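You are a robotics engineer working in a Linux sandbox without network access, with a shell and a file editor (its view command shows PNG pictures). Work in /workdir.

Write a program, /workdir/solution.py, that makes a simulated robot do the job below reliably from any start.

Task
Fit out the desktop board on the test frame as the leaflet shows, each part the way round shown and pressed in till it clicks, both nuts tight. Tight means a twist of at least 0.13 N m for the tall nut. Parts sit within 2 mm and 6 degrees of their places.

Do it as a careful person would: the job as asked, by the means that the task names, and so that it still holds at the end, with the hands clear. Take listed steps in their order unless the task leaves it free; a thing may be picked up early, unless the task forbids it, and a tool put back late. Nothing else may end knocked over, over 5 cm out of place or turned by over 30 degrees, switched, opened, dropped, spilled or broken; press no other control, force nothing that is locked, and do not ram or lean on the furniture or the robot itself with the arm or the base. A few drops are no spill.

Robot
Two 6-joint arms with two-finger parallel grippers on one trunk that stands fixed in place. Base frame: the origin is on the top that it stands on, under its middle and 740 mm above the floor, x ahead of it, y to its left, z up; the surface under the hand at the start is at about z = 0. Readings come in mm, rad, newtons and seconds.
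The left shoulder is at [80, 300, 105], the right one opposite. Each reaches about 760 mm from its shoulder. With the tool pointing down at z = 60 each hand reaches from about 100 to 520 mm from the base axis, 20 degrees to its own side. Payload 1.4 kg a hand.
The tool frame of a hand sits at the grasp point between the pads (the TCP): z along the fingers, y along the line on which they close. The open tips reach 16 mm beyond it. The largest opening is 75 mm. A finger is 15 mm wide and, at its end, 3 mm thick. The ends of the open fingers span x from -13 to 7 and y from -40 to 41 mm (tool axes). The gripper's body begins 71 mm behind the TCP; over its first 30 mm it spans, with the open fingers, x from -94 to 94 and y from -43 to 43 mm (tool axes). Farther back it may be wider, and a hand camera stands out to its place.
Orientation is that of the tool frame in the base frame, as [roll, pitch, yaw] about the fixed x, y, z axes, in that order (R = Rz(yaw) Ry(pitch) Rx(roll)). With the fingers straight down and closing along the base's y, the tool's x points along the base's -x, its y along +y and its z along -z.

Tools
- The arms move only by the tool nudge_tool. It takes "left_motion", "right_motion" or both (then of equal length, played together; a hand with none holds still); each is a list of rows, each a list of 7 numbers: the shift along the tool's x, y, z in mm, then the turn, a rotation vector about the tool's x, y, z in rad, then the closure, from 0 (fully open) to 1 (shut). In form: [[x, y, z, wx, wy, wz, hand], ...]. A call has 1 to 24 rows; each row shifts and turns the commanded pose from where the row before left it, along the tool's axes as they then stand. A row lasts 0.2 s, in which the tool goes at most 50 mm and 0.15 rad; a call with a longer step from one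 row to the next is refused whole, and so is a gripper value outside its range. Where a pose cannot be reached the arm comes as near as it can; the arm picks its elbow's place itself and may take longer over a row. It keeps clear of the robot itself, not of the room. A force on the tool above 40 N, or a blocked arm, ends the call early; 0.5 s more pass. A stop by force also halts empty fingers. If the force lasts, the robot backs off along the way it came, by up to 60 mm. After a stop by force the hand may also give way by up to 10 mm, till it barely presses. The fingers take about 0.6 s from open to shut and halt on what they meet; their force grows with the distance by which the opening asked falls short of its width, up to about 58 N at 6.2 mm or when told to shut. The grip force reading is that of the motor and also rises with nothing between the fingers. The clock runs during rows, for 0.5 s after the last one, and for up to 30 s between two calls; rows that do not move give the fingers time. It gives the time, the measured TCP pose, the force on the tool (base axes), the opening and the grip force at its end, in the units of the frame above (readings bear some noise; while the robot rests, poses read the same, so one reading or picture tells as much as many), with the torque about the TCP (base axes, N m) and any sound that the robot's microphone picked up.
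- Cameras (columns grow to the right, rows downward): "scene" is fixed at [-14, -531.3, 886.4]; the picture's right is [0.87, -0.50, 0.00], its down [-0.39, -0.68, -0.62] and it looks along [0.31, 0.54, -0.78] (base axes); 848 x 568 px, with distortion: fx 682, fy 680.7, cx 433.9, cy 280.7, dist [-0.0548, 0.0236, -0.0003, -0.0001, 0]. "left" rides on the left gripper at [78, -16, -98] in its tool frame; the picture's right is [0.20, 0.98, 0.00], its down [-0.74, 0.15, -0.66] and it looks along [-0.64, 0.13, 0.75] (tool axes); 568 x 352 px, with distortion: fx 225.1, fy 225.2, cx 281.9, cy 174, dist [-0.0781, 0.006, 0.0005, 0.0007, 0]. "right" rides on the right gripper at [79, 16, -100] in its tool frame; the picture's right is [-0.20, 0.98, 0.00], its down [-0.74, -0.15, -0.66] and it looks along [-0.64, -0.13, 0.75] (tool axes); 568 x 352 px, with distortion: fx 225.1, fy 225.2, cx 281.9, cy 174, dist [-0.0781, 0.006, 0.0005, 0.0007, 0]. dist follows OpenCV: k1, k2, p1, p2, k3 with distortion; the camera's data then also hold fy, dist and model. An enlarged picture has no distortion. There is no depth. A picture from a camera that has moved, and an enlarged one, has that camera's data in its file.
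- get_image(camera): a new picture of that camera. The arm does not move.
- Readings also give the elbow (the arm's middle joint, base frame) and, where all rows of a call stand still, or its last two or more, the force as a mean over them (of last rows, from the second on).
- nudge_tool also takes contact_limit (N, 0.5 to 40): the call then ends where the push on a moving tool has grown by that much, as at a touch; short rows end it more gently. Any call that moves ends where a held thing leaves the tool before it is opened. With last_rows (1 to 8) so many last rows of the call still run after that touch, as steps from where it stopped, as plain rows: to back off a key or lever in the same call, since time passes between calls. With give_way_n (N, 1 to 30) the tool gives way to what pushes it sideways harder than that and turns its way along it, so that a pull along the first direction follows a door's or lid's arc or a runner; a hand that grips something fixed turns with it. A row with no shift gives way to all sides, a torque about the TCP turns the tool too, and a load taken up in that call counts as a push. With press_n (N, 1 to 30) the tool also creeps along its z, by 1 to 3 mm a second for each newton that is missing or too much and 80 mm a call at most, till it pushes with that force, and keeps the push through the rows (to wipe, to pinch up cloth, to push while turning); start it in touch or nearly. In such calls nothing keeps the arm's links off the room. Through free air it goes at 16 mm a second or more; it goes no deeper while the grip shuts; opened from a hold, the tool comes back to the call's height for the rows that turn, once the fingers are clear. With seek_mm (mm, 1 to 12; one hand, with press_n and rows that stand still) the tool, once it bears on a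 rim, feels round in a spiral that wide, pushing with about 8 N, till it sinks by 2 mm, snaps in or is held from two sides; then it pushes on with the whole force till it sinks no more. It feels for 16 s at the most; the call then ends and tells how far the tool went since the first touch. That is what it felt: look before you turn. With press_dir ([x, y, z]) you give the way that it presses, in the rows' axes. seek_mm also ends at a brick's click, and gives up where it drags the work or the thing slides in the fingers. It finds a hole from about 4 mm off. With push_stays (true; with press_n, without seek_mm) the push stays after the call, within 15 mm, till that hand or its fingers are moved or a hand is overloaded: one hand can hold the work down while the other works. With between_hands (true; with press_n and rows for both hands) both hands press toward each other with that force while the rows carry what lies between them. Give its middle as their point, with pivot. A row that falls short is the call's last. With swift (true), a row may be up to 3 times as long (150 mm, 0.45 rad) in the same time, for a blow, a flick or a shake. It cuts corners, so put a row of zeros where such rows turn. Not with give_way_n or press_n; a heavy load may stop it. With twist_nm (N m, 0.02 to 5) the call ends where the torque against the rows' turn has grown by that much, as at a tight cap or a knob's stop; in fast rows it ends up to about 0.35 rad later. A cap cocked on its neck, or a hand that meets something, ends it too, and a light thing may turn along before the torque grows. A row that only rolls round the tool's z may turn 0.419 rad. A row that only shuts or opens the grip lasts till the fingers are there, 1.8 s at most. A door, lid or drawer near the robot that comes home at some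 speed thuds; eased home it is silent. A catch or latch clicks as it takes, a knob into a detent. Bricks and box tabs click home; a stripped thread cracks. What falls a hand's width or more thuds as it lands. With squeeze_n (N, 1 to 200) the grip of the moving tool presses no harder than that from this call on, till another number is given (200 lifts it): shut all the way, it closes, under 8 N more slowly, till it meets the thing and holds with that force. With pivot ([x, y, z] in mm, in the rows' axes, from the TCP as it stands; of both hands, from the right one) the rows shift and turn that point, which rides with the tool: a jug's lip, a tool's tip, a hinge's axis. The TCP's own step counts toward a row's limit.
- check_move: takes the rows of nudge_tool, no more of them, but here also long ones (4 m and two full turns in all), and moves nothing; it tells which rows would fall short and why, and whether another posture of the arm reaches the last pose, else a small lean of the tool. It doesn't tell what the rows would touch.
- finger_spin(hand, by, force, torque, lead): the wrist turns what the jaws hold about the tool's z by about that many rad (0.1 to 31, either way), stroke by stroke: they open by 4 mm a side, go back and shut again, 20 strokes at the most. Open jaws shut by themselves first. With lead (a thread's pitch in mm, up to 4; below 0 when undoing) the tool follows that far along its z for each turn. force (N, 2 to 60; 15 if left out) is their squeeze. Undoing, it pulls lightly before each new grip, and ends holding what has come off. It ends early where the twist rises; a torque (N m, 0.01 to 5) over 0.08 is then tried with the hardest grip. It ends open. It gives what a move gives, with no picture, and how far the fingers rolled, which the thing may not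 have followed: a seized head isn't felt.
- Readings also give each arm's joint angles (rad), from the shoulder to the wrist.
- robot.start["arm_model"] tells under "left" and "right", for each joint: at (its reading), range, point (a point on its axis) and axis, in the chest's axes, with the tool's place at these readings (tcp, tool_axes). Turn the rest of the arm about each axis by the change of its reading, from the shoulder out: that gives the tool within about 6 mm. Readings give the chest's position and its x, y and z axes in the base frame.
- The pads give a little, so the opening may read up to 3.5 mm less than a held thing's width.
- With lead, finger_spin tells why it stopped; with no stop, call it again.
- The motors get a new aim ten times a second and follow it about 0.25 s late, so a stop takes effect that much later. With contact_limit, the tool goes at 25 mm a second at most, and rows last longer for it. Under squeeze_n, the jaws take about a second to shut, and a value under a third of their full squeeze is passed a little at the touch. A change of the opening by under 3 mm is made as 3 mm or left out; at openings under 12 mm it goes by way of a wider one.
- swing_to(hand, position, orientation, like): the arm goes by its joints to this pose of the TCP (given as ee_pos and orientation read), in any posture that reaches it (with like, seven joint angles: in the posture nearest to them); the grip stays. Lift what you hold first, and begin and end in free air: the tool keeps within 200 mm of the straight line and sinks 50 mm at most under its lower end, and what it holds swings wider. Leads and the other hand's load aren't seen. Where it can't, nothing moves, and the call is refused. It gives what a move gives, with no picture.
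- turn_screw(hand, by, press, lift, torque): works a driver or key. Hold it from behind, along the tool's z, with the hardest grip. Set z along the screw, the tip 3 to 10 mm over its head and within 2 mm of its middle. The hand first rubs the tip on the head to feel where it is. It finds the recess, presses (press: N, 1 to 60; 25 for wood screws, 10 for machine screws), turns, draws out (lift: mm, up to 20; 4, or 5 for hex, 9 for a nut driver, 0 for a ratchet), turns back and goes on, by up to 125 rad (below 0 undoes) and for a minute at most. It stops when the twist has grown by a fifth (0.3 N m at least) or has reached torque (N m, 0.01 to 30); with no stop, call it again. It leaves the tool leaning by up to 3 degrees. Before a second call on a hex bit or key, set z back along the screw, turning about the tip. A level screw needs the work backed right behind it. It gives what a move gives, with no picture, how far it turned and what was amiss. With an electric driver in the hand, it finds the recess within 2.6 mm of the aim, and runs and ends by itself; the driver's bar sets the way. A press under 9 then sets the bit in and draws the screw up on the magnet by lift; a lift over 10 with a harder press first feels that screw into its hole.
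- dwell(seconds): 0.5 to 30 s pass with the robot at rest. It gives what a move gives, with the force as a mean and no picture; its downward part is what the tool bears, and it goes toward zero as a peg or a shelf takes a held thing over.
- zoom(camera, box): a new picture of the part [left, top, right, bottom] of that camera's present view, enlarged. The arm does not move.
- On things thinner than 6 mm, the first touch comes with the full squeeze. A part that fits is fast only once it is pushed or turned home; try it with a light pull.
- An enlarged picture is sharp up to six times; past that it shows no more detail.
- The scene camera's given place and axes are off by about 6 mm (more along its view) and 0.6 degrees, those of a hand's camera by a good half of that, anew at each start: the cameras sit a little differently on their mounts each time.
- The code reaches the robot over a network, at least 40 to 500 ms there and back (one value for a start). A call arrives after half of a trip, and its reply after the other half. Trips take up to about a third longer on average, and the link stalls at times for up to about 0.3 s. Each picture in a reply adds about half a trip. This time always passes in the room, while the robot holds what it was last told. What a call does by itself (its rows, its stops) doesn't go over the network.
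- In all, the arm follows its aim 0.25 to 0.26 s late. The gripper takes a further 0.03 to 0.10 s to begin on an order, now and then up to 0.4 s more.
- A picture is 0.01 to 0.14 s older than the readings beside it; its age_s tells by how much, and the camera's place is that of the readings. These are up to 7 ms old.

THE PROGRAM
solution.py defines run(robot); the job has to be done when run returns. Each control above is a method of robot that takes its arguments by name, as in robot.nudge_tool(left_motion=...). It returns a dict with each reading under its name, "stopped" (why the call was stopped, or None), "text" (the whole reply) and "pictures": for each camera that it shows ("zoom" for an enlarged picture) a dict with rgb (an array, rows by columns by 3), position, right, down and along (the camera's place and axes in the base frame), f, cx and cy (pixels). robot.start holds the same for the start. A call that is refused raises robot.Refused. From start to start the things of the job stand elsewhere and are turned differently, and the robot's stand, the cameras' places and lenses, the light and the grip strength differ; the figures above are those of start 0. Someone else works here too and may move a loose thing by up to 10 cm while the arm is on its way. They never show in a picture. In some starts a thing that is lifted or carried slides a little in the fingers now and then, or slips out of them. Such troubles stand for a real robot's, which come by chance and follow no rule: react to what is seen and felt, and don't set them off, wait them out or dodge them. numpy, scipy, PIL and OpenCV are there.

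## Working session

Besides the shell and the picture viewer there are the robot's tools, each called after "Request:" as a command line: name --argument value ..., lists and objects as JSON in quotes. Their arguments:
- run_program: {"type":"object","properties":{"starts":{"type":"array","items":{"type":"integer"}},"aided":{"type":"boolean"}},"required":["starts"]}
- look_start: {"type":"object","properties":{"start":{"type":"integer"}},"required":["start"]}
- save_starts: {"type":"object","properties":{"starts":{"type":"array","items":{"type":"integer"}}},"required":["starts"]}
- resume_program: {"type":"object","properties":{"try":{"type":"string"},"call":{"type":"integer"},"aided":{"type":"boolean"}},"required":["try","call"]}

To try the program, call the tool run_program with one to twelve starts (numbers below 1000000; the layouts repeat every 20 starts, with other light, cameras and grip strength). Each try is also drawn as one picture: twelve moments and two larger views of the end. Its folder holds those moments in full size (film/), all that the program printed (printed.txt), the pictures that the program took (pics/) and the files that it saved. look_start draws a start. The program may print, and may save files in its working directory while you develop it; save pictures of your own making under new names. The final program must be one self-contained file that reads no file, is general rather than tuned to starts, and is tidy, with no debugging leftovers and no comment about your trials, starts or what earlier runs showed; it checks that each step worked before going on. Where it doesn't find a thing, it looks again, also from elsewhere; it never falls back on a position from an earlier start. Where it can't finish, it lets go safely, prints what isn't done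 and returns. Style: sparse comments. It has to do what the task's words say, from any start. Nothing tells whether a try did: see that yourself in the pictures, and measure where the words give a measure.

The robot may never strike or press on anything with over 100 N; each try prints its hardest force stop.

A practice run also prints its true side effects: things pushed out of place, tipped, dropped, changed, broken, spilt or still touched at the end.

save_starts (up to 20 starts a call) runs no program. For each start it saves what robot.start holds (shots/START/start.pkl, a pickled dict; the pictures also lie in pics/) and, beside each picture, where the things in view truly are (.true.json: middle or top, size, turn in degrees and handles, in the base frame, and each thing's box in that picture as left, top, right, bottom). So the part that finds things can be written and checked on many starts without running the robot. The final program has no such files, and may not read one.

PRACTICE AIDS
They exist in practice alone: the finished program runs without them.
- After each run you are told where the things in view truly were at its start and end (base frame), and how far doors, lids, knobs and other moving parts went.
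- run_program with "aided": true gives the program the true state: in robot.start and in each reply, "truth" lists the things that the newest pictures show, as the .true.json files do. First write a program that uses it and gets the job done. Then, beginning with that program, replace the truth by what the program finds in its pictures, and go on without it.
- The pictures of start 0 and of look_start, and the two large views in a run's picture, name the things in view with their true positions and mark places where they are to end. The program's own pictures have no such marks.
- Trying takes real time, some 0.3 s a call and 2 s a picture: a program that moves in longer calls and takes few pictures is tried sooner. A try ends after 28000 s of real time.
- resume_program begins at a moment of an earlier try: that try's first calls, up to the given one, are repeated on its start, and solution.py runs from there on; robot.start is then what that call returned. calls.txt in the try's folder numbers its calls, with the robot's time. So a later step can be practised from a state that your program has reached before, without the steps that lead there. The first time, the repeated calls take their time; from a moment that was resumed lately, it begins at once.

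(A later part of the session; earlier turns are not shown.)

```bash
cd /workdir; cat src/d_vision.py src/e_find.py
```

```text
# ---------------------------------------------------------------- vision

POSE_NOISE = np.repeat([0.4, 0.002], 3)


def shading(normals):
    return 0.68 + 0.32 * normals[:, 2:]


class Camera:
    """A pinhole camera at pose C."""

    def __init__(self, C, f, size=(568, 352), c=None):
        self.C, self.f, self.size = C, f, np.array(size, float)
        self.c = self.size / 2 if c is None else np.array(c, float)

    def pixels(self, P):
        return P[..., :2] / np.maximum(P[..., 2:], 1.0) * self.f + self.c

    def project(self, P):
        return self.pixels(app(inv(self.C), P))

    def inside(self, uv, margin=0.0):
        return np.all((uv >= margin) & (uv <= self.size - 1 - margin), -1)

    def cast(self, uv, scene):
        """For each pixel the depth, the index in the scene, the colour and the normal of what it shows."""
        rays = np.c_[(uv - self.c) / self.f, np.ones(len(uv))]
        depth, which = np.full(len(uv), 1e5), np.full(len(uv), -1)
        colour, normal = np.full((len(uv), 3), np.nan), np.zeros((len(uv), 3))
        if not len(uv):
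            return depth, which, colour, normal
        first, last = uv.min(0), uv.max(0)
        for k, (shape, T) in enumerate(scene):
            M = inv(self.C) @ T
            P = app(M, shape.V)
            corners = self.pixels(P)
            low, high = np.minimum.reduceat(corners, shape.starts), np.maximum.reduceat(corners, shape.starts)
            shown = np.all((low <= last) & (high >= first), 1) & (np.maximum.reduceat(P[:, 2], shape.starts) > 1)
            N = shape.N @ M[:3, :3].T
            D = shape.D + N @ M[:3, 3]
            for s in np.flatnonzero(shown):
                f0, f1 = shape.spans[s][2:]
                i = np.flatnonzero((uv[:, 0] >= low[s, 0]) & (uv[:, 0] <= high[s, 0])
                                   & (uv[:, 1] >= low[s, 1]) & (uv[:, 1] <= high[s, 1]))
                if not len(i):
                    continue
                slope = rays[i] @ N[f0:f1].T
                t = D[f0:f1] / np.where(slope == 0, 1e-12, slope)
                entry = np.where(slope < 0, t, -1e9)
                face, near = entry.argmax(1), entry.max(1)
                hit = (near <= np.where(slope >= 0, t, 1e9).min(1)) & (near > 0) & (near < depth[i] + 1e-4)
                i, face = i[hit], face[hit] + f0
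                depth[i], which[i], colour[i] = near[hit], k, shape.colours[face]
                normal[i] = shape.N[face] @ T[:3, :3].T
        return depth, which, colour * shading(normal), normal


class View(Camera):
    """An undistorted picture. Views of one stand share the error of their pose, whose spread is doubt."""

    def __init__(self, picture, C, gain=1.0):
        rgb = np.ascontiguousarray(picture["rgb"])
        super().__init__(C, float(picture["f"]), rgb.shape[1::-1], (picture["cx"], picture["cy"]))
        if picture.get("dist") is not None:
            K = np.array([[self.f, 0, self.c[0]], [0, self.f, self.c[1]], [0, 0, 1]])
            rgb = cv2.undistort(rgb, K, np.array(picture["dist"], float))
        self.rgb = cv2.GaussianBlur(rgb.astype(np.float32) * np.float32(gain / 255), (0, 0), 0.7)
        self.stand, self.doubt, self.rough = object(), np.diag(POSE_NOISE * 1.5), C
        self.own, self.others = [], []

    def hidden_by(self):
        return [(shape, self.C @ T) for shape, T in self.own] + self.others

    def read(self, uv):
        uv = np.asarray(uv, np.float32)
        flat = uv.reshape(-1, 2)
        padded = np.resize(flat, (len(flat) // 512 + 1, 512, 2))
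        out = cv2.remap(self.rgb, padded, None, cv2.INTER_LINEAR, borderMode=cv2.BORDER_REPLICATE)
        return out.reshape(-1, 3)[:len(flat)].reshape(*uv.shape[:-1], 3)


class Edges:
    """Points on the visible edges of the first thing in a scene, and the picture's edges near them."""

    def __init__(self, view, scene, spacing=5.0, most=900):
        shape, T = scene[0]
        self.view, M = view, inv(view.C) @ T
        front = (shape.N @ inv(M)[:3, 3] > shape.D)[shape.faces].sum(1)
        P = app(M, shape.V)
        e = np.flatnonzero((front > 0) & ~(shape.smooth & (front == 2)) & (P[shape.E, 2].min(1) > 20))
        ends = view.pixels(P)[shape.E[e]]
        run = ends[:, 1] - ends[:, 0]
        length = np.linalg.norm(run, axis=1)
        count = np.minimum(length / spacing + np.arange(len(e)) * 0.618 % 1, 600).astype(int)
        k = np.repeat(np.arange(len(e)), count)
        t = (np.arange(len(k)) - np.repeat(np.cumsum(count) - count, count) + 0.5) / count[k]
        ab = shape.E[e[k]]
        X = shape.V[ab[:, 0]] * (1 - t[:, None]) + shape.V[ab[:, 1]] * t[:, None]
        Q = app(M, X)
        uv, n = view.pixels(Q), run[k][:, ::-1] * [1, -1] / length[k, None]
        i = np.flatnonzero(view.inside(uv, 4))
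        if len(i) > 2 * most:
            i = i[np.linspace(0, len(i) - 1, 2 * most).astype(int)]
        m = len(i)
        depth, which, colour, normal = view.cast(np.vstack([uv[i], uv[i] + 1.2 * n[i], uv[i] - 1.2 * n[i]]), scene)
        z, a, b = Q[i, 2], slice(m, 2 * m), slice(2 * m, 3 * m)
        contrast = colour[a] - colour[b]
        strength = np.nan_to_num(np.linalg.norm(contrast, axis=1), nan=0.25)
        crease = np.sum(normal[a] * normal[b], 1) < 0.85
        jump = abs(depth[a] - depth[b]) > 2.5
        covered = ((which[a] > 0) & (depth[a] < z - 2)) | ((which[b] > 0) & (depth[b] < z - 2))
        keep = (depth[:m] > z - 0.15) & ~covered & ((which[a] == 0) | (which[b] == 0))
        keep &= (strength > 0.03) | crease | jump
        i = i[keep]
        self.X, self.uv, self.n, self.ends, self.t = X[i], uv[i], n[i], ab[i], t[i]
        self.contrast = np.nan_to_num(contrast[keep]) * (not shape.shiny)
        self.weight = np.clip(0.25 + 2.5 * strength[keep], 0, 1)
        self.scale = view.f / max(float(np.median(z)) if m else 1e3, 1.0)

    def rate(self, g, i=slice(None)):
        """How well colour gradients g (points by candidates by 3) pass for these edges, from 0 to 1."""
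        size = np.linalg.norm(g, axis=-1) + 1e-6
        want = np.linalg.norm(self.contrast[i], axis=1)[:, None] + 1e-6
        agree = np.einsum("ikc,ic->ik", g, self.contrast[i]) / size / want
        sure = np.clip((want - 0.1) / 0.3, 0, 0.9)
        return size / (size + 0.03 + 0.08 * want) * (1 - sure + sure * np.clip(agree, 0, 1))

    def search(self, reach):
        reach = int(np.clip(np.ceil(reach), 3, 80))
        s = np.arange(-reach - 2, reach + 3.0)
        line, along = self.uv[:, None] + s[:, None] * self.n[:, None], self.n[:, None, ::-1] * [1.3, -1.3]
        profile = (self.view.read(line - along) + self.view.read(line) + self.view.read(line + along)) / 3
        g = profile[:, 2:] - profile[:, :-2]
        size = np.linalg.norm(g, axis=2)
        a, b, c = size[:, :-2], size[:, 1:-1], size[:, 2:]
        score = np.where((b > a) & (b >= c) & (b > 0.018) & self.view.inside(line[:, 2:-2], 1),
                         self.rate(g[:, 1:-1]), 0)
        offset = s[2:-2] + np.clip(0.5 * (a - c) / np.minimum(a - 2 * b + c, -1e-9), -0.5, 0.5)
        best = np.argsort(-score * np.exp(-0.5 * (offset / reach) ** 2), 1)[:, :4]
        self.score = np.take_along_axis(score, best, 1)
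        self.aims = np.sum(self.uv * self.n, 1)[:, None] + np.take_along_axis(offset, best, 1)
        return self

    def pull(self, M, blur):
        """Weighted misfits in pixels at the camera-from-thing pose M, and their slopes for a small step of M."""
        Q = app(M, self.X)
        miss = np.sum(self.view.pixels(Q) * self.n, 1)[:, None] - self.aims
        like = self.score ** 2 * np.exp(-0.5 * (miss / blur) ** 2)
        total = like.sum(1)
        g = np.c_[self.n, -np.sum(self.n * Q[:, :2], 1) / Q[:, 2]] * (self.view.f / Q[:, 2:]) @ M[:3, :3]
        return (np.sum(like * miss, 1) / (total + 1e-12), self.weight * total / (total + 0.04),
                np.c_[g, np.cross(self.X, g)])

    def match(self, M, blur=1.3):
        """The weight of the points that lie on an edge of the picture, and that of all."""
        miss = np.sum(self.view.pixels(app(M, self.X)) * self.n, 1)[:, None] - self.aims
        hit = np.max(np.minimum(self.score / 0.55, 1) * np.exp(-0.5 * (miss / blur) ** 2), 1, initial=0)
        return np.array([hit @ self.weight, self.weight.sum()])

    def slide(self, reach):
        """The shift in the picture, of up to reach pixels, that puts most points on edges."""
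        if len(self.X) < 10:
            return np.zeros(2)
        i = np.linspace(0, len(self.X) - 1, min(len(self.X), 260)).astype(int)
        stride = max(1.0, reach / 16)
        grid = np.arange(-reach, reach + 0.1, stride)
        moves = np.stack(np.meshgrid(grid, grid), -1).reshape(-1, 2)
        at, n = self.uv[i, None] + moves, self.n[i, None] * max(1.0, 0.7 * stride)
        fit = self.rate(self.view.read(at + n) - self.view.read(at - n), i) * self.view.inside(at)
        total = self.weight[i] @ fit ** 2
        return moves[np.argmax(total * (1 - 0.06 * np.sum(moves ** 2, 1) / reach ** 2))]


def solve(edges, relative, x, blurs):
    """Gauss-Newton: the values x, of unit spread, for which relative(x) lays the edges on the pictures."""
    for blur in blurs:
        now = relative(x)
        moved = np.array([relative(x + 1e-4 * d) for d in np.eye(len(x))])
        H, b = np.eye(len(x)), x.copy()
        for k, (e, M) in enumerate(zip(edges, now)):
            if len(e.X):
                D = inv(M) @ moved[:, k]
                px = max(blur * e.scale, 0.9)
                miss, weight, J = e.pull(M, px)
                J = J @ np.c_[D[:, :3, 3], D[:, 2, 1], D[:, 0, 2], D[:, 1, 0]].T / 1e-4
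                weight = weight / (1.2 + 0.6 * px) ** 2
                H, b = H + J.T @ (J * weight[:, None]), b + J.T @ (miss * weight)
        x = x - np.linalg.solve(H, b)
    return x, np.linalg.inv(H)


def stages(start, end=0.25):
    """Blurs in mm, from coarse to fine."""
    return np.geomspace(max(start, end), end, 2 + int(np.log(max(start / end, 1)) / np.log(1.9)))


def share(matches):
    hit, total = np.sum([np.zeros(2), *matches], 0)
    return hit / (total + 3)


def fit_camera(view, doubt, blur, scene):
    """Moves a view so that the fixtures lie on its picture. Gives the share of edges met, and the covariance."""
    start, x = view.C, np.zeros(6)
    for b in stages(blur, 0.3):
        edges = Edges(view, [(FIXTURES, HERE)] + scene + view.hidden_by())
        x, covariance = solve([edges.search(2.5 * b * edges.scale)], lambda x: [inv(start @ step(doubt @ x))], x,
                              [b, b, 0.8 * b, 0.6 * b])
        view.C = start @ step(doubt @ x)
    return share([edges.match(inv(view.C))]), doubt @ covariance @ doubt.T


def greenness(rgb):
    return np.log((rgb[..., 1] + 0.02) / (np.maximum(rgb[..., 0], rgb[..., 2]) + 0.02))


def plane(low, high, cell, z):
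    x, y = np.meshgrid(*(np.arange(a, b, cell) for a, b in zip(low, high)), indexing="ij")
    return np.stack([x, y, np.broadcast_to(z, x.shape)], -1)


def find_mat(view):
    """Where the green mat with the test frame on it seems to lie, as a level pose."""
    cell, span = 4.0, np.array([200, 300])
    P = plane(-span - 220, span + 220, cell, MAT_Z)
    uv = view.project(P)
    seen = np.clip((greenness(view.read(uv)) - 0.07) / 0.04, -1, 1) * view.inside(uv)
    best = []
    for yaw in np.radians(np.arange(-18, 19, 2)):
        x, y = np.moveaxis(plane(-span, span, cell, 0) @ rz(yaw), -1, 0)[:2]
        green = (ground(x, y) == MAT_Z) & ((abs(x) > 104) | (abs(y) > 124))
        score = cv2.matchTemplate(seen.astype(np.float32), np.where(green, 1, -0.5).astype(np.float32), cv2.TM_CCORR)
        i = np.unravel_index(score.argmax(), score.shape)
        best.append((score[i], yaw, *(np.array(i) * cell - 220)))
    _, yaw, x, y = max(best)
    return pose(rz(yaw), (x, y, 0))


# ---------------------------------------------------------------- finding parts

def alike(rgb, colour):
    """How well pixels pass for a colour, from 0 to 1."""
    d = np.log(rgb + 0.08) - np.log(np.asarray(colour, np.float32) + 0.08)
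    light = (d[..., 0] + d[..., 1] + d[..., 2]) / 3
    tint = d[..., 0] ** 2 + d[..., 1] ** 2 + d[..., 2] ** 2 - 3 * light ** 2
    vivid = np.ptp(colour, axis=-1)
    return 1 / (1 + light ** 2 / 0.2 + tint / (0.02 + 0.35 * vivid ** 2)) ** 1.5


def spread_of(T, move, lift, lean, turn):
    """The spread of a pose, along and about level and upright axes."""
    return np.kron(np.eye(2), T[:3, :3].T) * [move, move, lift, lean, lean, turn]


class Fit:
    """A shape's pose T, fitted to views together with their own poses.

    With anchor, the views are also laid on the fixtures. A held shape moves with the camera of the stand rider.
    """

    def __init__(self, shape, T, spread, views, scene, blur, anchor=False, rider=None, finest=0.25):
        self.shape, self.views, self.scene = shape, views, scene
        stands = {view.stand: view for view in views}
        centre = shift(shape.centre)

        def poses(x):
            moves = {stand: view.rough @ step(view.doubt @ x[6 * k + 6:6 * k + 12]) @ inv(view.rough)
                     for k, (stand, view) in enumerate(stands.items())}
            part = moves.get(rider, HERE) @ T @ centre @ step(spread @ x[:6]) @ inv(centre)
            return part, [moves[view.stand] @ view.rough for view in views]

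        def relative(x):
            part, cameras = poses(x)
            back = inv(np.array(cameras))
            return np.concatenate([back @ part, back][:1 + anchor])

        def settle(x):
            self.T, self.cameras = poses(x)
            for view, C in zip(views, self.cameras):
                view.C = C

        x = np.zeros(6 + 6 * len(stands))
        for b in stages(blur, finest):
            settle(x)
            edges = [Edges(view, self.stack(view), 4, 400) for view in views]
            if anchor:
                edges += [Edges(view, self.stack(view, 1), 6, 400) for view in views]
            x, covariance = solve([e.search(2.5 * b * e.scale) for e in edges], relative, x, [b, b, 0.8 * b, 0.6 * b])
        settle(x)
        matches = [e.match(M) for e, M in zip(edges, relative(x))]
        self.edges, self.anchored = share(matches[:len(views)]), share(matches[len(views):])
        self.spread = spread @ np.linalg.cholesky(covariance[:6, :6])
        self.colours = self.colour_share()
        self.quality = self.edges * self.colours ** 0.5

    def stack(self, view, first=0):
        things = [(self.shape, self.T), (FIXTURES, HERE)]
        return [things[first], things[1 - first]] + self.scene + view.hidden_by()

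    def colour_share(self):
        """How much better the shape's colours explain the pictures than what is behind it, patch by patch."""
        scores, tints = [], []
        for view in self.views:
            corners = np.clip(view.project(app(self.T, self.shape.V)), 0, view.size - 1)
            uv = np.stack(np.meshgrid(*np.linspace(corners.min(0), corners.max(0), 44).T), -1).reshape(-1, 2)
            _, which, colour, normal = view.cast(uv, self.stack(view))
            shown = (which == 0) & view.inside(uv, 2)
            rgb, behind = view.read(uv[shown]), view.cast(uv[shown], self.stack(view)[1:])[2]
            own, other = alike(rgb, colour[shown]), np.nan_to_num(alike(rgb, behind))
            scores.append(1.3 * own / (own + 0.3 + other * (1 - alike(behind, colour[shown]) ** 2).clip(0, 1)))
            tints.append(np.round((colour / shading(normal))[shown] @ [100, 1e4, 1e6]))
        _, patch, sizes = np.unique(np.concatenate(tints), return_inverse=True, return_counts=True)
        weights = (np.minimum(sizes / 8, 1) * sizes ** -0.6)[patch]
        return float(np.nan_to_num(np.concatenate(scores), nan=0.5) @ weights / (weights.sum() + 1e-9))


class Relief:
    """Maps of edges and colours at a stack of heights over the bench, from views taken from above."""
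    CELL, LAYER, BINS = 2.0, 3.0, 6
    PALETTE = np.array([GREEN, ORANGE, WHITE, STEEL, BLACK, RED, YELLOW, GOLD, BLUE], np.float32)

    def __init__(self, views, low, high):
        self.P = plane(low, high, self.CELL, 0).astype(np.float32)
        self.P[..., 2] = cv2.GaussianBlur(ground(self.P[..., 0], self.P[..., 1]), (0, 0), 6)
        self.views, self.layers = views, {}
        self.sources = [self.source(view) for view in views]

    @staticmethod
    def source(view):
        """The picture, smoothed to the maps' grain, and how much each pixel counts."""
        uv = np.stack(np.meshgrid(*(np.arange(0, n, 8.0) for n in view.size)), -1)
        rays = np.insert((uv - view.c) / view.f, 2, 1, -1) @ view.C[:3, :3].T
        steep = np.clip(-rays[..., 2] / np.linalg.norm(rays, axis=-1), 0, 1)
        clear = (view.cast(uv.reshape(-1, 2), view.hidden_by())[1] < 0).reshape(steep.shape)
        clear = cv2.erode(clear.astype(np.uint8), np.ones((3, 3)), borderValue=0)
        weight = cv2.resize((clear * steep ** 6).astype(np.float32), view.rgb.shape[1::-1])
        return np.dstack([cv2.GaussianBlur(view.rgb, (0, 0), 0.5 * view.f / (view.C[2, 3] - MAT_Z)), weight])

    def layer(self, k):
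        if k not in self.layers:
            total = np.zeros((self.BINS + len(self.PALETTE), *self.P.shape[:2]), np.float32)
            weights = np.full(self.P.shape[:2], 0.02, np.float32)
            for view, source in zip(self.views, self.sources):
                uv = view.project(self.P + k * self.LAYER * EZ).astype(np.float32)
                flat = cv2.remap(source, uv, None, cv2.INTER_LINEAR)
                j, i, m, n = cv2.boundingRect(np.uint8(flat[..., 3] > 0.02))
                if min(m, n) > 3:
                    window = np.s_[..., i:i + n, j:j + m]
                    rgb, weight = flat[i:i + n, j:j + m, :3], flat[window[1:] + (3,)]
                    total[window] += weight * np.array(self.edge_maps(rgb) + self.colour_maps(rgb))
                    weights[window] += weight
            self.layers[k] = np.uint8(255 * total / weights)
        return self.layers[k]

    def colour_maps(self, rgb):
        other = 0.3 + alike(rgb, PINK) + 0.5 * alike(rgb, MAT)
        return [1.3 * own / (own + other) for own in (alike(rgb, colour) for colour in self.PALETTE)]

    def edge_maps(self, rgb):
        sharp = np.log(rgb + 0.15)
        sharp -= 0.8 * cv2.GaussianBlur(sharp, (0, 0), 2)
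        gx, gy = (cv2.Sobel(sharp, -1, 1 - k, k, scale=0.25) for k in (1, 0))
        xx, xy, yy = (np.einsum("ijc,ijc->ij", a, b) for a, b in ((gx, gx), (gx, gy), (gy, gy)))
        total = xx + yy + 1e-9
        strength = total / (total + 0.04)
        return [strength * ((xx * c * c + 2 * xy * c * s + yy * s * s) / total) ** 3
                for c, s in rz(np.arange(self.BINS) * PI / self.BINS)[:, :2, 0].astype(np.float32)]

    def pattern(self, shape, T):
        """What a lying shape shows from above: edge points with their directions, and points with their colours."""
        size, P, tints = 4 * shape.radius + 60, [], []
        uv = plane((0, 0), (size, size), 2 + shape.radius / 6, 0)[..., :2].reshape(-1, 2)
        for lean in rx(0.45), rx(-0.45), ry(0.45), ry(-0.45), UP:
            camera = Camera(pose(lean) @ pose(DOWN, (0, 0, 2000)), 4000, (size, size))
            depth, which, colour, normal = camera.cast(uv, [(shape, T)])
            P.append(app(camera.C, np.insert((uv - camera.c) / camera.f, 2, 1, 1) * depth[:, None])[which == 0])
            tints.append(np.linalg.norm((colour / shading(normal))[which == 0, None] - self.PALETTE, axis=-1).argmin(1))
        P, tints, edges = np.vstack(P), np.concatenate(tints), Edges(camera, [(shape, T)], 3 + shape.radius / 6)
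        patches = [np.flatnonzero(tints == k) for k in np.unique(tints)]
        i = np.concatenate([i[np.linspace(0, len(i) - 1, int(1.3 * len(i) ** 0.4)).astype(int)] for i in patches])
        j = np.searchsorted(np.cumsum(edges.weight), np.linspace(0, 0.999, 70) * edges.weight.sum())
        X, n = app(T, edges.X[j]), edges.n[j] @ camera.C[:3, :2].T
        around = np.vstack([X + 5 * n, X - 5 * n])
        around = around[cKDTree(P[:, :2]).query(around[:, :2])[0] > 4][::2]
        nearest = tints[cKDTree(P).query(around)[1]]
        return X, np.arctan2(n[:, 1], n[:, 0]), P[i], tints[i] + self.BINS, around, nearest + self.BINS

    def mean(self, P, channels):
        """The mean of the maps at points P, for each place of their origin."""
        total = np.zeros(self.P.shape[:2], np.uint16)
        rows, columns = total.shape
        for (i, j, k), channel in zip(np.rint(P / [self.CELL, self.CELL, self.LAYER]).astype(int), channels):
            if abs(i) < rows and abs(j) < columns:
                total[max(-i, 0):rows - max(i, 0), max(-j, 0):columns - max(j, 0)] += self.layer(
                    max(k, 0))[channel, max(i, 0):rows - max(-i, 0), max(j, 0):columns - max(-j, 0)]
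        return total / np.float32(255 * len(P))

    def free(self, scene):
        """Where no thing of a scene lies."""
        taken = np.zeros(self.P.shape[:2], np.uint8)
        for shape, T in scene:
            V = np.int32(np.rint((app(T, shape.V) - self.P[0, 0])[:, 1::-1] / self.CELL))
            for v0, v1, *_ in shape.spans:
                cv2.fillConvexPoly(taken, cv2.convexHull(V[v0:v1]), 1)
        return taken == 0

    def guesses(self, part, allowed, count):
        """The likeliest poses of a part whose middle lies where allowed."""
        found, shape = [], part.shape
        for rest in part.rests:
            T = pose(rest, -rest @ shape.centre)
            T[2, 3] -= app(T, shape.V)[:, 2].min()
            X, directions, P, tints, around, nearest = self.pattern(shape, T)
            span = 2 * PI / (part.turns if abs(rest[2, 2]) > 0.99 else 1)
            n = int(span * np.max(np.linalg.norm(X[:, :2], axis=1)) / 4.5) + 1
            for yaw in np.arange(n) * span / n:
                bins = np.rint((directions + yaw) * self.BINS / PI).astype(int) % self.BINS
                colours = self.mean(P @ rz(-yaw), tints) - 0.6 * self.mean(around @ rz(-yaw), nearest)
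                score = self.mean(X @ rz(-yaw), bins) * colours * allowed
                for _ in range(3):
                    _, best, _, (j, i) = cv2.minMaxLoc(score)
                    found.append((best, pose(rz(yaw), self.P[i, j]) @ T))
                    cv2.circle(score, (j, i), 8, 0, -1)
        kept = []
        for best, T in sorted(found, key=lambda f: -f[0]):
            near = [gap(T @ shift(shape.centre), K @ shift(shape.centre)) for _, K in kept]
            near = [turn for distance, turn in near if distance < 12]
            if len(kept) < count and len(near) < 4 and min(near, default=PI) > 0.6:
                kept.append((best, T))
        return [T for _, T in kept]


def best_views(views, shape, T, scene, count):
    """The views that show a thing best."""
    P, rated = app(T, shape.cloud(shape.radius / 2)), []
    for view in views:
        Q = app(inv(view.C), P)
        uv = view.pixels(Q)
        shown = np.mean(view.inside(uv, 4) & (view.cast(uv, scene + view.hidden_by())[0] > Q[:, 2] - 4))
        if shown > 0.15:
            rated.append((shown * view.f * (view.C[2, 3] - T[2, 3]) / norm(Q.mean(0)) ** 2, view))
    return [view for _, view in sorted(rated, key=lambda r: -r[0])[:count]]


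def try_pose(shape, T, views, scene, blur=2.5, finest=0.7):
    """A fit from a rough pose, marked down where it floats or sinks into something."""
    fit = Fit(shape, T, spread_of(T, blur + 1, blur + 1, 0.25, 0.2), views, scene, blur, finest=finest)
    room = clearance(app(fit.T, shape.cloud(4)), scene + [(FIXTURES, HERE)], 20)
    fit.quality *= np.interp(room, [-9, -5, 4, 10], [0.4, 1, 1, 0.5])
    return fit


def search(part, relief, scene, allowed):
    """Fits of a part in its holders and at its likeliest other places, the best first."""
    allowed = allowed * relief.free(scene[1:]) * np.where(relief.free([(HOLDERS, HERE)]), 1, 0.7).astype(np.float32)
    guesses = [pose(rz(turn), holder) for holder in part.holders for turn in (0, PI)[:1 + part.turns % 2]]
    guesses = [T for T in guesses if clearance(app(T, part.shape.centre)[None], scene[1:], 1) > 0]
    guesses += relief.guesses(part, allowed, 12 if part.shape.radius < 30 else 6)
    fits = [try_pose(part.shape, T, views, scene) for T in guesses
            if (views := best_views(relief.views, part.shape, T, scene, 3))]
    return sorted(fits, key=lambda fit: -fit.quality)
```

```bash
cd /workdir; cat src/f_arm.py src/g_rig.py src/h_survey.py
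```

```text
# ---------------------------------------------------------------- arms

JOINT_LOW = np.array([-2.58, -1.535, 0.035, -1.535, 0.035, -2.059])
JOINT_HIGH = np.array([3.019, 2.059, 3.054, 1.535, 3.106, 2.059])
UPPER, FORE, BEND, WRIST, TCP = 264.0, np.hypot(60, 245), np.arctan2(60, 245), 74.0, np.array([44, 0, 166.35])
OPEN = 75.0
# Spreads of the arm's errors: joint offsets, base pose, camera mount, and the sag of four joints.
ERROR_SPREAD = np.r_[[0.025] * 5, 0.04, 20, 20, 4, 0.008, 0.012, 0.05, [0.5] * 3, [0.004] * 3, 8e-4, 12e-4, 4e-3, 5e-3]
SAG = np.array([10e-4, 18e-4, 7e-3, 12e-3])


def chain(side, q):
    """Shoulder, elbow, the two wrist joints and the tool's pose, in the base frame."""
    R = rz(side * q[..., 0])
    shoulder = np.array([60, -300 * side, 105]) + 20 * R[..., 0]
    elbow = shoulder + UPPER * (R @ ry(q[..., 1]))[..., 2]
    wrist = elbow + FORE * (R @ ry(q[..., 1] + q[..., 2] - BEND))[..., 2]
    R = R @ ry(q[..., 1] + q[..., 2] + q[..., 3])
    flange = wrist + WRIST * R[..., 2]
    R = R @ rx(side * (q[..., 4] - PI / 2)) @ rz(side * q[..., 5])
    return shoulder, elbow, wrist, flange, pose(R, flange + R @ TCP)


def inverse(side, T):
    """The joint angles for tool poses in the base frame; NaN where they are too far."""
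    R = T[..., :3, :3]
    w = T[..., :3, 3] - R @ TCP - [60, -300 * side, 105]
    yaw = np.arctan2(w[..., 1], w[..., 0])
    R = rz(-yaw) @ R
    pitch = np.arctan2(R[..., 0, 2], R[..., 2, 2]) % (2 * PI)
    R = ry(-pitch) @ R
    r, z = np.hypot(w[..., 0], w[..., 1]) - 20 - WRIST * np.sin(pitch), w[..., 2] - WRIST * np.cos(pitch)
    k = (r * r + z * z - UPPER ** 2 - FORE ** 2) / (2 * UPPER * FORE)
    bend = np.arccos(np.where(abs(k) < 1, k, np.nan))
    lift = np.arctan2(r, z) - np.arctan2(FORE * np.sin(bend), UPPER + FORE * np.cos(bend))
    return np.stack([side * yaw, lift, bend + BEND, pitch - lift - bend - BEND,
                     PI / 2 + side * np.arctan2(-R[..., 1, 2], R[..., 2, 2]),
                     side * np.arctan2(-R[..., 0, 1], R[..., 0, 0])], -1)


def gravity(q):
    """The weight's rough torque on joints two to five, in N m."""
    pitch, lean = q[..., 1] + q[..., 2] + q[..., 3], q[..., 4] - PI / 2
    wrist = (0.9 + 0.64 * np.cos(lean)) * np.sin(pitch)
    elbow = wrist + 4.8 * np.sin(q[..., 1] + q[..., 2] - BEND)
    return np.stack([elbow + 7.9 * np.sin(q[..., 1]), elbow, wrist, 0.64 * np.sin(lean) * np.cos(pitch)], -1)


def strain(q):
    """How awkward postures are; infinite where they are out of range."""
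    room = np.minimum(q - JOINT_LOW, JOINT_HIGH - q)
    room[..., 2] = np.minimum(room[..., 2], (q[..., 2] - BEND - 0.3) / 2)
    room[..., 4] -= 0.25
    cost = np.sum(np.maximum(0, 1 - room / 0.3) ** 2, -1)
    return np.where(np.all(room > 0.04, -1), cost, np.inf)


def camera_pose(picture):
    u, _, v = np.linalg.svd(np.column_stack([picture["right"], picture["down"], picture["along"]]))
    return pose(u @ v, picture["position"])


class Arm:
    """One arm: its readings, what its camera has taught about their errors, and a fix for the place it is at."""
    fix = HERE

    def __init__(self, name, start):
        self.name, self.side = name, 1 if name == "right" else -1
        self.take(start)
        self.lens = start["pictures"][name]
        self.mount = self.stated_mount = inv(self.reading) @ camera_pose(self.lens)
        self.rough_base = shift(-330, 0, TABLE_Z)
        self.errors, self.sightings = np.zeros(len(ERROR_SPREAD)), []
        self.gain = np.ones(3, np.float32)
        self.closure = 0.0
        self.load = self.other = None

    def take(self, reply):
        self.reading = pose(Rotation.from_euler("xyz", reply[self.name + "_orientation"]).as_matrix(),
                            reply[self.name + "_ee_pos"])
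        fine, coarse = inverse(self.side, self.reading), np.delete(np.array(reply[self.name + "_joint angles"], float), 2)
        self.q = fine if np.all(abs(fine - coarse) < 0.1) else coarse
        self.opening = max(float(reply[self.name + "_opening"]), 0.0)
        self.force = np.array(reply.get(self.name + "_mean force", reply[self.name + "_force"]), float)

    def droop(self, q):
        return self.errors[:6] + np.insert((SAG + self.errors[18:]) * gravity(q), [0, 4], 0, -1)

    @property
    def base(self):
        return self.fix @ self.rough_base @ step(self.errors[6:12])

    @property
    def eye(self):
        """The camera in the tool frame."""
        return self.mount @ step(self.errors[12:18])

    @property
    def tool(self):
        return self.tool_at(self.q)

    def tool_at(self, q):
        return self.base @ chain(self.side, q + self.droop(q))[-1]

    def joints(self, T):
        """The readings at which the tool truly stands at T."""
        q = inverse(self.side, inv(self.base) @ T)
        return q - self.droop(q - self.droop(q))

    def balls(self, q):
        """Centres of balls that cover the links, from the elbow's side to the wrist."""
        shoulder, elbow, wrist, flange, _ = chain(self.side, q + self.droop(q))
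        knee = elbow + rz(self.side * q[..., 0]) @ ry(q[..., 1] + q[..., 2]) @ [-60, 0, 30]
        centres = [*np.linspace(shoulder, elbow, 7), *np.linspace(knee, wrist, 7), (wrist + flange) / 2, flange]
        return app(self.base, np.stack(centres, -2))

    def learn(self, C, covariance):
        """Refits the errors with one more measured camera pose."""
        self.sightings.append((self.q, C, np.linalg.inv(np.linalg.cholesky(covariance + np.diag(POSE_NOISE ** 2)))))
        Q, seen, white = map(np.array, zip(*self.sightings))

        def misfit(x):
            self.errors = x * ERROR_SPREAD
            D = inv(seen) @ self.tool_at(Q) @ self.eye
            miss = np.c_[D[:, :3, 3], Rotation.from_matrix(D[:, :3, :3]).as_rotvec()]
            miss = (white @ miss[..., None])[..., 0]
            return np.r_[(miss / (1 + np.sum(miss ** 2, 1, keepdims=True) / 20) ** 0.25).ravel(), x]

        return misfit(least_squares(misfit, self.errors / ERROR_SPREAD, max_nfev=30).x)

    def doubt(self):
        """The covariance of the camera's present pose, in its own axes."""
        best, Q = self.errors, np.array([self.q] + [s[0] for s in self.sightings])
        back, slopes = inv(self.tool_at(Q) @ self.eye), []
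        for change in np.diag(ERROR_SPREAD):
            self.errors = best + 1e-3 * change
            D = back @ self.tool_at(Q) @ self.eye
            slopes.append(np.c_[D[:, :3, 3], D[:, 2, 1], D[:, 0, 2], D[:, 1, 0]] / 1e-3)
        self.errors, J = best, np.stack(slopes, -1)
        H = np.eye(len(best)) + sum((s[2] @ j).T @ (s[2] @ j) for s, j in zip(self.sightings, J[1:]))
        return J[0] @ np.linalg.solve(H, J[0].T) + np.diag(POSE_NOISE ** 2)


class Posture:
    """The room that an arm takes at readings q; a load is a shape and its pose in the tool frame."""
    LINK = 42.0

    def __init__(self, arm, q, opening, load=None):
        self.tool, self.balls = arm.tool_at(q), arm.balls(q)
        self.hand = self.cloud = app(self.tool, hand_cloud(arm.side, opening))
        self.shapes = [(hand_model(arm.side, round(opening)), self.tool)]
        if load:
            self.shapes.append((load[0], self.tool @ load[1]))
            self.cloud = np.vstack([self.hand, app(self.tool @ load[1], load[0].cloud(4))])

    def from_balls(self, balls):
        return float(np.min(np.linalg.norm(self.cloud[::3, None] - balls, axis=-1))) - self.LINK

    def room(self, scene, reach):
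        return min(clearance(self.cloud, scene, reach), self.from_balls(self.balls[2:12]),
                   clearance(self.balls[8:], scene, reach + self.LINK) - self.LINK)

    def links_apart(self, other):
        links = np.min(np.linalg.norm(self.balls[:, None] - other.balls, axis=-1)) - 2 * self.LINK
        return min(links, self.from_balls(other.balls), other.from_balls(self.balls)) - 10

    def apart(self, other, reach):
        return min(self.links_apart(other), clearance(self.cloud, other.shapes, reach))


# ---------------------------------------------------------------- moving and looking

SAFE_Z, MARGIN = 50.0, 12.0


class Trouble(Exception):
    """A step did not work."""


def straight(A, B, stride):
    distance, turn = gap(A, B)
    n = int(max(distance / stride, turn / 0.12)) + 1
    return [blend(A, B, (k + 1) / n) for k in range(n)]


def outlooks():
    """Ways from a target to the camera, and camera turns that show it clear of the fingers, ahead or to a side."""
    k = np.arange(150)
    height, around = 1 - 0.85 * k / len(k), 2.4 * k
    ways = np.c_[np.sqrt(1 - height ** 2) * np.cos(around), np.sqrt(1 - height ** 2) * np.sin(around), height]
    local = np.array([rz(roll) @ swing((aside, -0.42, 1), EZ) for aside in (0, -0.6, 0.6)
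                      for roll in np.arange(14) * PI / 7])
    return np.repeat(ways, len(local), 0), np.concatenate([swing(EZ, -way) @ local for way in ways])


WAYS, OUTLOOKS = outlooks()


class Rig:
    """The robot's controls, with collision-checked moves."""

    def __init__(self, robot):
        self.robot, self.things, self.chance = robot, [], np.random.default_rng(0)
        self.left, self.right = self.arms = Arm("left", robot.start), Arm("right", robot.start)
        self.left.other, self.right.other = self.right, self.left
        self.clicks, self.mishaps = 0, []

    def call(self, control, **arguments):
        try:
            reply = getattr(self.robot, control)(**arguments)
        except self.robot.Refused as refusal:
            raise Trouble(f"{control} was refused: {refusal}") from refusal
        if "left_ee_pos" in reply:
            for arm in self.arms:
                arm.take(reply)
        self.clicks += any(sound in str(reply.get("heard")) for sound in ("snap", "click"))
        for arm in self.arms:
            gone = arm.name + "_motion" in arguments and "left the tool" in str(reply.get("stopped"))
            if arm.load and arm.closure == 1 and (gone or arm.opening < arm.load.grip.least / 2 - 2):
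                part = self.release(arm)
                part.lost = True
                raise Trouble(f"the {part.name} has slipped out of the fingers")
        return reply

    @staticmethod
    def release(arm):
        part = arm.load
        part.T, part.holder, arm.load = part.now, None, None
        return part

    def loose(self, *but):
        return [(t.shape, t.T) for t in self.things if t.T is not None and not (t.holder or t.lost or t in but)]

    def scene(self, *but):
        return [(FIXTURES, HERE), (TABLE, HERE), (BACKDROP, HERE), (STAND, self.left.base)] + self.loose(*but)

    @staticmethod
    def posture(arm, q=None):
        return Posture(arm, arm.q if q is None else q, arm.opening, arm.load and (arm.load.shape, arm.load.in_hand))

    def play(self, arm, path, **options):
        """Moves through joint readings, one row each."""
        poses = [arm.reading, *chain(arm.side, np.array(path))[-1]]
        rows = [[*map(float, twist(inv(A) @ B)), arm.closure] for A, B in zip(poses, poses[1:])]
        for i in range(0, len(rows), 24):
            reply = self.call("nudge_tool", **{arm.name + "_motion": rows[i:i + 24]}, **options)
            if reply["stopped"]:
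                if options:
                    break
                raise Trouble(f"the {arm.name} arm was {reply['stopped']}")
        return reply

    def follow(self, arm, poses, **options):
        path = arm.joints(np.array(poses))
        if not np.all((path > JOINT_LOW) & (path < JOINT_HIGH)):
            raise Trouble(f"the {arm.name} arm cannot go straight there")
        return self.play(arm, path, **options)

    def line(self, arm, T, stride=25.0, **options):
        return self.follow(arm, straight(arm.tool, T, stride), **options)

    def descend(self, arm, T):
        """Comes down on T from above, so that the joints' friction leaves the same lag each time."""
        top = shift(0, 0, 8) @ T
        return self.follow(arm, [*straight(arm.tool, top, 6), top, *straight(top, T, 1.5)])

    def press(self, arm, force, rows, **options):
        """Creeps straight down till the hand pushes with a force; the push stays."""
        lower = chain(arm.side, arm.joints(shift(0, 0, -5) @ arm.tool))[-1]
        return self.call("nudge_tool", **{arm.name + "_motion": [[0, 0, 0, 0, 0, 0, arm.closure]] * rows}, press_n=force,
                         press_dir=unit(app(inv(arm.reading), lower[:3, 3])).tolist(), **options)

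    def jaws(self, arm, opening, **options):
        arm.closure = float(np.clip(1 - opening / OPEN, 0, 1))
        return self.call("nudge_tool", **{arm.name + "_motion": [[0, 0, 0, 0, 0, 0, arm.closure]]}, **options)

    @staticmethod
    def divide(arm, corners, stride, turn):
        """Joint readings along a way through corners, in steps of at most stride mm and turn rad."""
        fine = np.vstack([np.linspace(a, b, 40) for a, b in zip(corners, corners[1:])])
        T = chain(arm.side, fine)[-1]
        D = inv(T[:-1]) @ T[1:]
        steps = np.maximum(np.linalg.norm(D[:, :3, 3], axis=1) / stride,
                           Rotation.from_matrix(D[:, :3, :3]).magnitude() / turn)
        along = np.r_[0, np.cumsum(steps)]
        marks = np.linspace(0, along[-1], int(along[-1]) + 2)
        return np.array([np.interp(marks, along, q) for q in fine.T]).T

    def route(self, arm, goal):
        """Corners of a free way to the readings goal, which climbs steeply from low ends."""
        scene, other = self.scene(), self.posture(arm.other)

        def survey(q):
            posture = self.posture(arm, q)
            return np.array([min(posture.room(scene, MARGIN), posture.apart(other, MARGIN)), posture.cloud[:, 2].min()])

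        def free(corners):
            path = self.divide(arm, corners, 10, 0.08)
            for k in sorted(range(1, len(path) - 1), key=lambda k: -(k & -k)):
                least = np.minimum(ends[0] + k * slope, ends[1] + (len(path) - 1 - k) * slope)
                if np.any(survey(path[k]) < np.minimum(least, [MARGIN - 2, SAFE_Z])):
                    return False
            return True

        def raised(q, by):
            lifted = arm.joints(shift(0, 0, by) @ arm.tool_at(q))
            return lifted if np.isfinite(strain(lifted)) else q - [0, by / 400, 0, 0, 0, 0]

        ends, slope = [survey(q) - [1.5, 6] for q in (arm.q, goal)], np.array([1.0, 3.5])
        middle = (arm.q + goal) / 2
        vias = [[]] + [via for by in (40, 80, 140) for via in (
            [raised(middle, by)], [raised(goal, by)], [raised(arm.q, by)], [raised(arm.q, by), raised(goal, by)])]
        for k in range(150):
            detour = middle + self.chance.normal(0, 0.2 + k / 300, 6) - [0, 0.2, 0, 0, 0, 0]
            vias.append([raised(arm.q, 50), detour, raised(goal, 50)] if k % 3 else [detour])
        for via in vias:
            if all(np.isfinite(strain(q)) for q in via) and free([arm.q, *via, goal]):
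                return [arm.q, *via, goal]
        return None

    def travel(self, arm, goal, corners=None):
        corners = corners or np.all(np.isfinite(goal)) and self.route(arm, goal)
        if not corners:
            raise Trouble(f"no free way for the {arm.name} arm")
        arm.fix = HERE
        self.play(arm, self.divide(arm, corners, 45, 0.14)[1:])
        if gap(arm.tool, arm.tool_at(goal))[0] > 20:
            raise Trouble(f"the {arm.name} arm fell short")

    def park(self, arm):
        """Takes an arm out of the other one's way."""
        goal = np.array([-0.45, 0.05, 1.25, 1.45, PI / 2, 0])
        if np.max(abs(goal - arm.q)[:3]) > 0.15:
            self.travel(arm, goal)

    def visit(self, arm, points, distances, cost, but=()):
        """Takes the camera to the best viewpoint to which there is a free way."""
        shunned = []
        for _ in range(6):
            goal = self.viewpoint(arm, points, distances, lambda ways, q: cost(ways, q) + sum(
                3 * np.exp(-np.sum((q - other) ** 2, 1) / 1.5) for other in shunned), but)
            if corners := self.route(arm, goal):
                return self.travel(arm, goal, corners)
            shunned.append(goal)
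        raise Trouble(f"the {arm.name} camera finds no way to look")

    def viewpoint(self, arm, points, distances, cost, but):
        """Readings from which the camera sees the points, by least cost(directions to the camera, readings)."""
        centre = (points.min(0) + points.max(0)) / 2
        C = np.concatenate([pose(OUTLOOKS, centre + d * WAYS) for d in distances])
        q, ways = arm.joints(C @ inv(arm.eye)), np.tile(WAYS, (len(distances), 1))
        total = strain(q) + cost(ways, q) + 0.15 * np.max(abs(q - arm.q), 1) + 2 * np.sum(ways * C[:, :3, 2], 1) + 2
        total += np.repeat(0.25 * np.arange(len(distances)), len(OUTLOOKS))
        scene, other, best = self.scene(), self.posture(arm.other), (np.inf, None)
        cover, unseen = self.loose(*but) + [(FIXTURES, HERE)] + other.shapes[:1], {}
        order = np.argsort(np.nan_to_num(total, nan=np.inf, posinf=np.inf))[:min(np.isfinite(total).sum(), 4000)]
        for k in order[self.roughly_free(arm, q[order], other)][:700]:
            if total[k] >= best[0]:
                break
            place = tuple(C[k, :3, 3])
            if place not in unseen:
                unseen[place] = 3 * self.hidden(C[k], points, cover, other.balls)
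            if total[k] + unseen[place] < best[0]:
                posture = self.posture(arm, q[k])
                if posture.cloud[:, 2].min() > 25 and posture.room(scene, 18) >= 18 and posture.apart(other, 18) >= 18:
                    best = total[k] + unseen[place], k
        if best[1] is None:
            raise Trouble(f"the {arm.name} camera finds no place to look from")
        return q[best[1]]

    @staticmethod
    def roughly_free(arm, q, other):
        """A quick test of many postures against the bench and the other arm."""
        tools, cloud = arm.tool_at(q), hand_cloud(arm.side, arm.opening)
        corners = cloud[np.unique(np.argmax(cloud @ Rotation.random(60, 0).apply(EZ).T, 0))]
        corners = corners @ np.swapaxes(tools[:, :3, :3], 1, 2) + tools[:, None, :3, 3]
        free, hand, links = corners[..., 2].min(1) > 25, cKDTree(other.cloud), cKDTree(other.balls)
        for P, size in (corners, 0), (arm.balls(q)[:, 6:], Posture.LINK + 5):
            for tree, least in (hand, size + 23), (links, size + Posture.LINK + 23):
                free &= tree.query(P, distance_upper_bound=least)[0].min(1) >= least
        return free

    @staticmethod
    def hidden(C, points, cover, balls):
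        """The share of the points that a camera at C cannot see."""
        camera, P = Camera(C, 225.0), app(inv(C), points)
        behind = camera.cast(camera.pixels(P), cover)[0] < P[:, 2] - 2
        B = app(inv(C), balls)
        t = np.clip(P @ B.T / np.sum(P * P, 1, keepdims=True), 0, 1)
        return np.mean(behind | (np.linalg.norm(t[..., None] * P[:, None] - B, axis=-1).min(1) < Posture.LINK))

    def snap(self, arm, box=None, stand=None):
        """A picture from the arm's camera, of the box if given."""
        if box is None:
            picture = self.call("get_image", camera=arm.name)["pictures"][arm.name]
        else:
            picture = self.call("zoom", camera=arm.name, box=[int(round(b)) for b in box])["pictures"]["zoom"]
        view = View(picture, arm.tool @ arm.eye, arm.gain)
        view.arm, view.stand = arm, stand or view.stand
        view.own = [(hand_model(arm.side, round(2 * arm.opening) / 2, True), inv(arm.eye))]
        view.others = [(hand_model(arm.other.side, round(arm.other.opening)), arm.other.tool)]
        return view

    def shoot(self, arm, points, spare=8.0, stand=None):
        """A picture enlarged on the points, with spare mm around them."""
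        lens, P = arm.lens, app(inv(arm.tool @ arm.eye), points)
        P[:, 2] = np.maximum(P[:, 2], 0.6 * np.hypot(P[:, 0], P[:, 1]))
        K = np.array([[lens["f"], 0, lens["cx"]], [0, lens["f"], lens["cy"]], [0, 0, 1]])
        size = np.array(lens["rgb"].shape[1::-1], float)
        uv = cv2.projectPoints(P, np.zeros(3), np.zeros(3), K, np.array(lens["dist"], float))[0][:, 0]
        pad = spare * lens["f"] / P[:, 2].mean()
        low, high = np.clip(uv.min(0) - pad, 0, size), np.clip(uv.max(0) + pad, 0, size)
        half = size / 2 * np.clip(np.max((high - low) / size), 1 / 6, 0.95)
        centre = np.clip((low + high) / 2, half, size - half)
        return self.snap(arm, [*(centre - half), *(centre + half)], stand)


# ---------------------------------------------------------------- calibration and survey

# Targets on an arm's own side: x, y, distance, the way to the camera, and the wrist's roll.
BOARD_LOOKS = ((0, 10, 250, (-0.3, 0.3, 1), -1.3), (0, 0, 220, (-0.9, 0.2, 1), -0.2), (0, 10, 230, (0, 0.9, 1), 1.3))
AREA_LOOKS = ((-140, 80, 270, (0, 0, 1), 0.8), (30, 220, 260, (0, 0, 1), 0.8), (20, 390, 260, (0, 0, 1), 0.8),
              (-130, 410, 250, (0, 0.2, 1), 1.2), (-130, 240, 250, (0.1, 0, 1), -1.2), (-20, 300, 280, (0, 0, 1), -1.2))


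class Surveyor(Rig):
    """Learns the arms' errors from pictures of the fingers and the board."""

    def look_down(self, arm, x, y, distance, way, roll):
        way, target = unit(np.array(way) * [1, -arm.side, 1]), np.array([[x, -arm.side * y, 10]])
        self.visit(arm, target, [distance, distance - 45],
                   lambda ways, q: 8 * (1 - ways @ way) + 0.5 * abs(q[:, 5] - roll))
        return target

    def fit_mount(self, arm):
        """Finds the camera's true place on the hand from the fingers' outlines."""
        spread, views, found = np.array([4, 4, 7, 0.006, 0.006, 0.006]), [], []
        for opening in 30, OPEN:
            self.jaws(arm, opening)
            views.append(self.snap(arm, [154, 110, 414, 271]))
        behind = (TABLE, pose(rx(PI), (0, 0, 200)))
        for depth in -1.3, 0, 1.3:
            x = np.array([0, 0, depth, 0, 0, 0])
            for blur in stages(4, 0.2):
                for view in views:
                    view.C = arm.stated_mount @ step(spread * x)
                edges = [Edges(view, [(view.own[0][0], HERE), behind], 4) for view in views]
                edges = [e.search(2.5 * blur * e.scale) for e in edges]
                x = solve(edges, lambda x: [inv(arm.stated_mount @ step(spread * x))] * len(edges), x, [blur] * 4)[0]
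            mount = arm.stated_mount @ step(spread * x)
            found.append((share([e.match(inv(mount)) for e in edges]), depth, mount))
        quality, _, mount = max(found)
        if quality > 0.6:
            arm.mount = mount
        return quality > 0.6

    def register(self, arm, view):
        """Fits a view to the fixtures and lets the arm learn from it."""
        start, doubt, found = view.C, arm.doubt(), []
        edges = Edges(view, [(FIXTURES, HERE)] + self.loose() + view.hidden_by())
        slid = edges.slide(22 * edges.scale)[::-1] * [1, -1] / view.f
        for turn in (0, 0), slid, (0.04, 0), (-0.04, 0), (0, 0.04), (0, -0.04):
            blur = float(np.sqrt(np.trace(doubt[:3, :3]) + 250 ** 2 * np.trace(doubt[3:, 3:])))
            view.C = start @ pose(rmat([*turn, 0]))
            found.append((*fit_camera(view, 3 * np.linalg.cholesky(doubt), min(0.7 * blur, 8), self.loose()), view.C))
            if found[-1][0] > 0.66:
                break
            doubt = doubt + np.diag(np.repeat([3, 0.01], 3) ** 2)
        quality, covariance, C = max(found, key=lambda f: f[0])
        if quality > 0.56:
            arm.learn(C, covariance)
        view.C = view.rough = C if quality > 0.56 else start
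        return quality > 0.56

    def meet_board(self, arm):
        """The first sight of the board, and of the arm's own fingers."""
        for way in (-0.25, 0.1, 1), (-0.2, 0.4, 1), (-0.6, 0.3, 1), (-0.3, -0.1, 1), (0, 0.7, 1):
            self.look_down(arm, 0, 0, 380, way, 0)
            view = self.snap(arm)
            green = view.rgb[greenness(view.rgb) > 0.1]
            if len(green) > 2000:
                arm.gain *= np.float32(np.array(MAT) / np.median(green, 0))
            if arm.mount is arm.stated_mount and not self.fit_mount(arm):
                continue
            view = self.snap(arm)
            mat = find_mat(view)
            arm.rough_base = inv(mat) @ arm.rough_base
            view.C = arm.tool @ arm.eye
            if norm(mat[:3, 3]) < 45 and self.register(arm, view):
                return
        raise Trouble("the board is not to be seen")

    def survey(self, arm, looks):
        views = []
        for look in looks:
            with suppress(Trouble):
                views.append(self.shoot(arm, self.look_down(arm, *look), 125))
                self.register(arm, views[-1])
        return views

    def calibrate(self):
        views = []
        self.park(self.right)
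        for arm in self.arms:
            self.meet_board(arm)
            if not arm.other.sightings:
                arm.other.rough_base = arm.base
            views += self.survey(arm, BOARD_LOOKS + AREA_LOOKS)
            self.park(arm)
        return views
```

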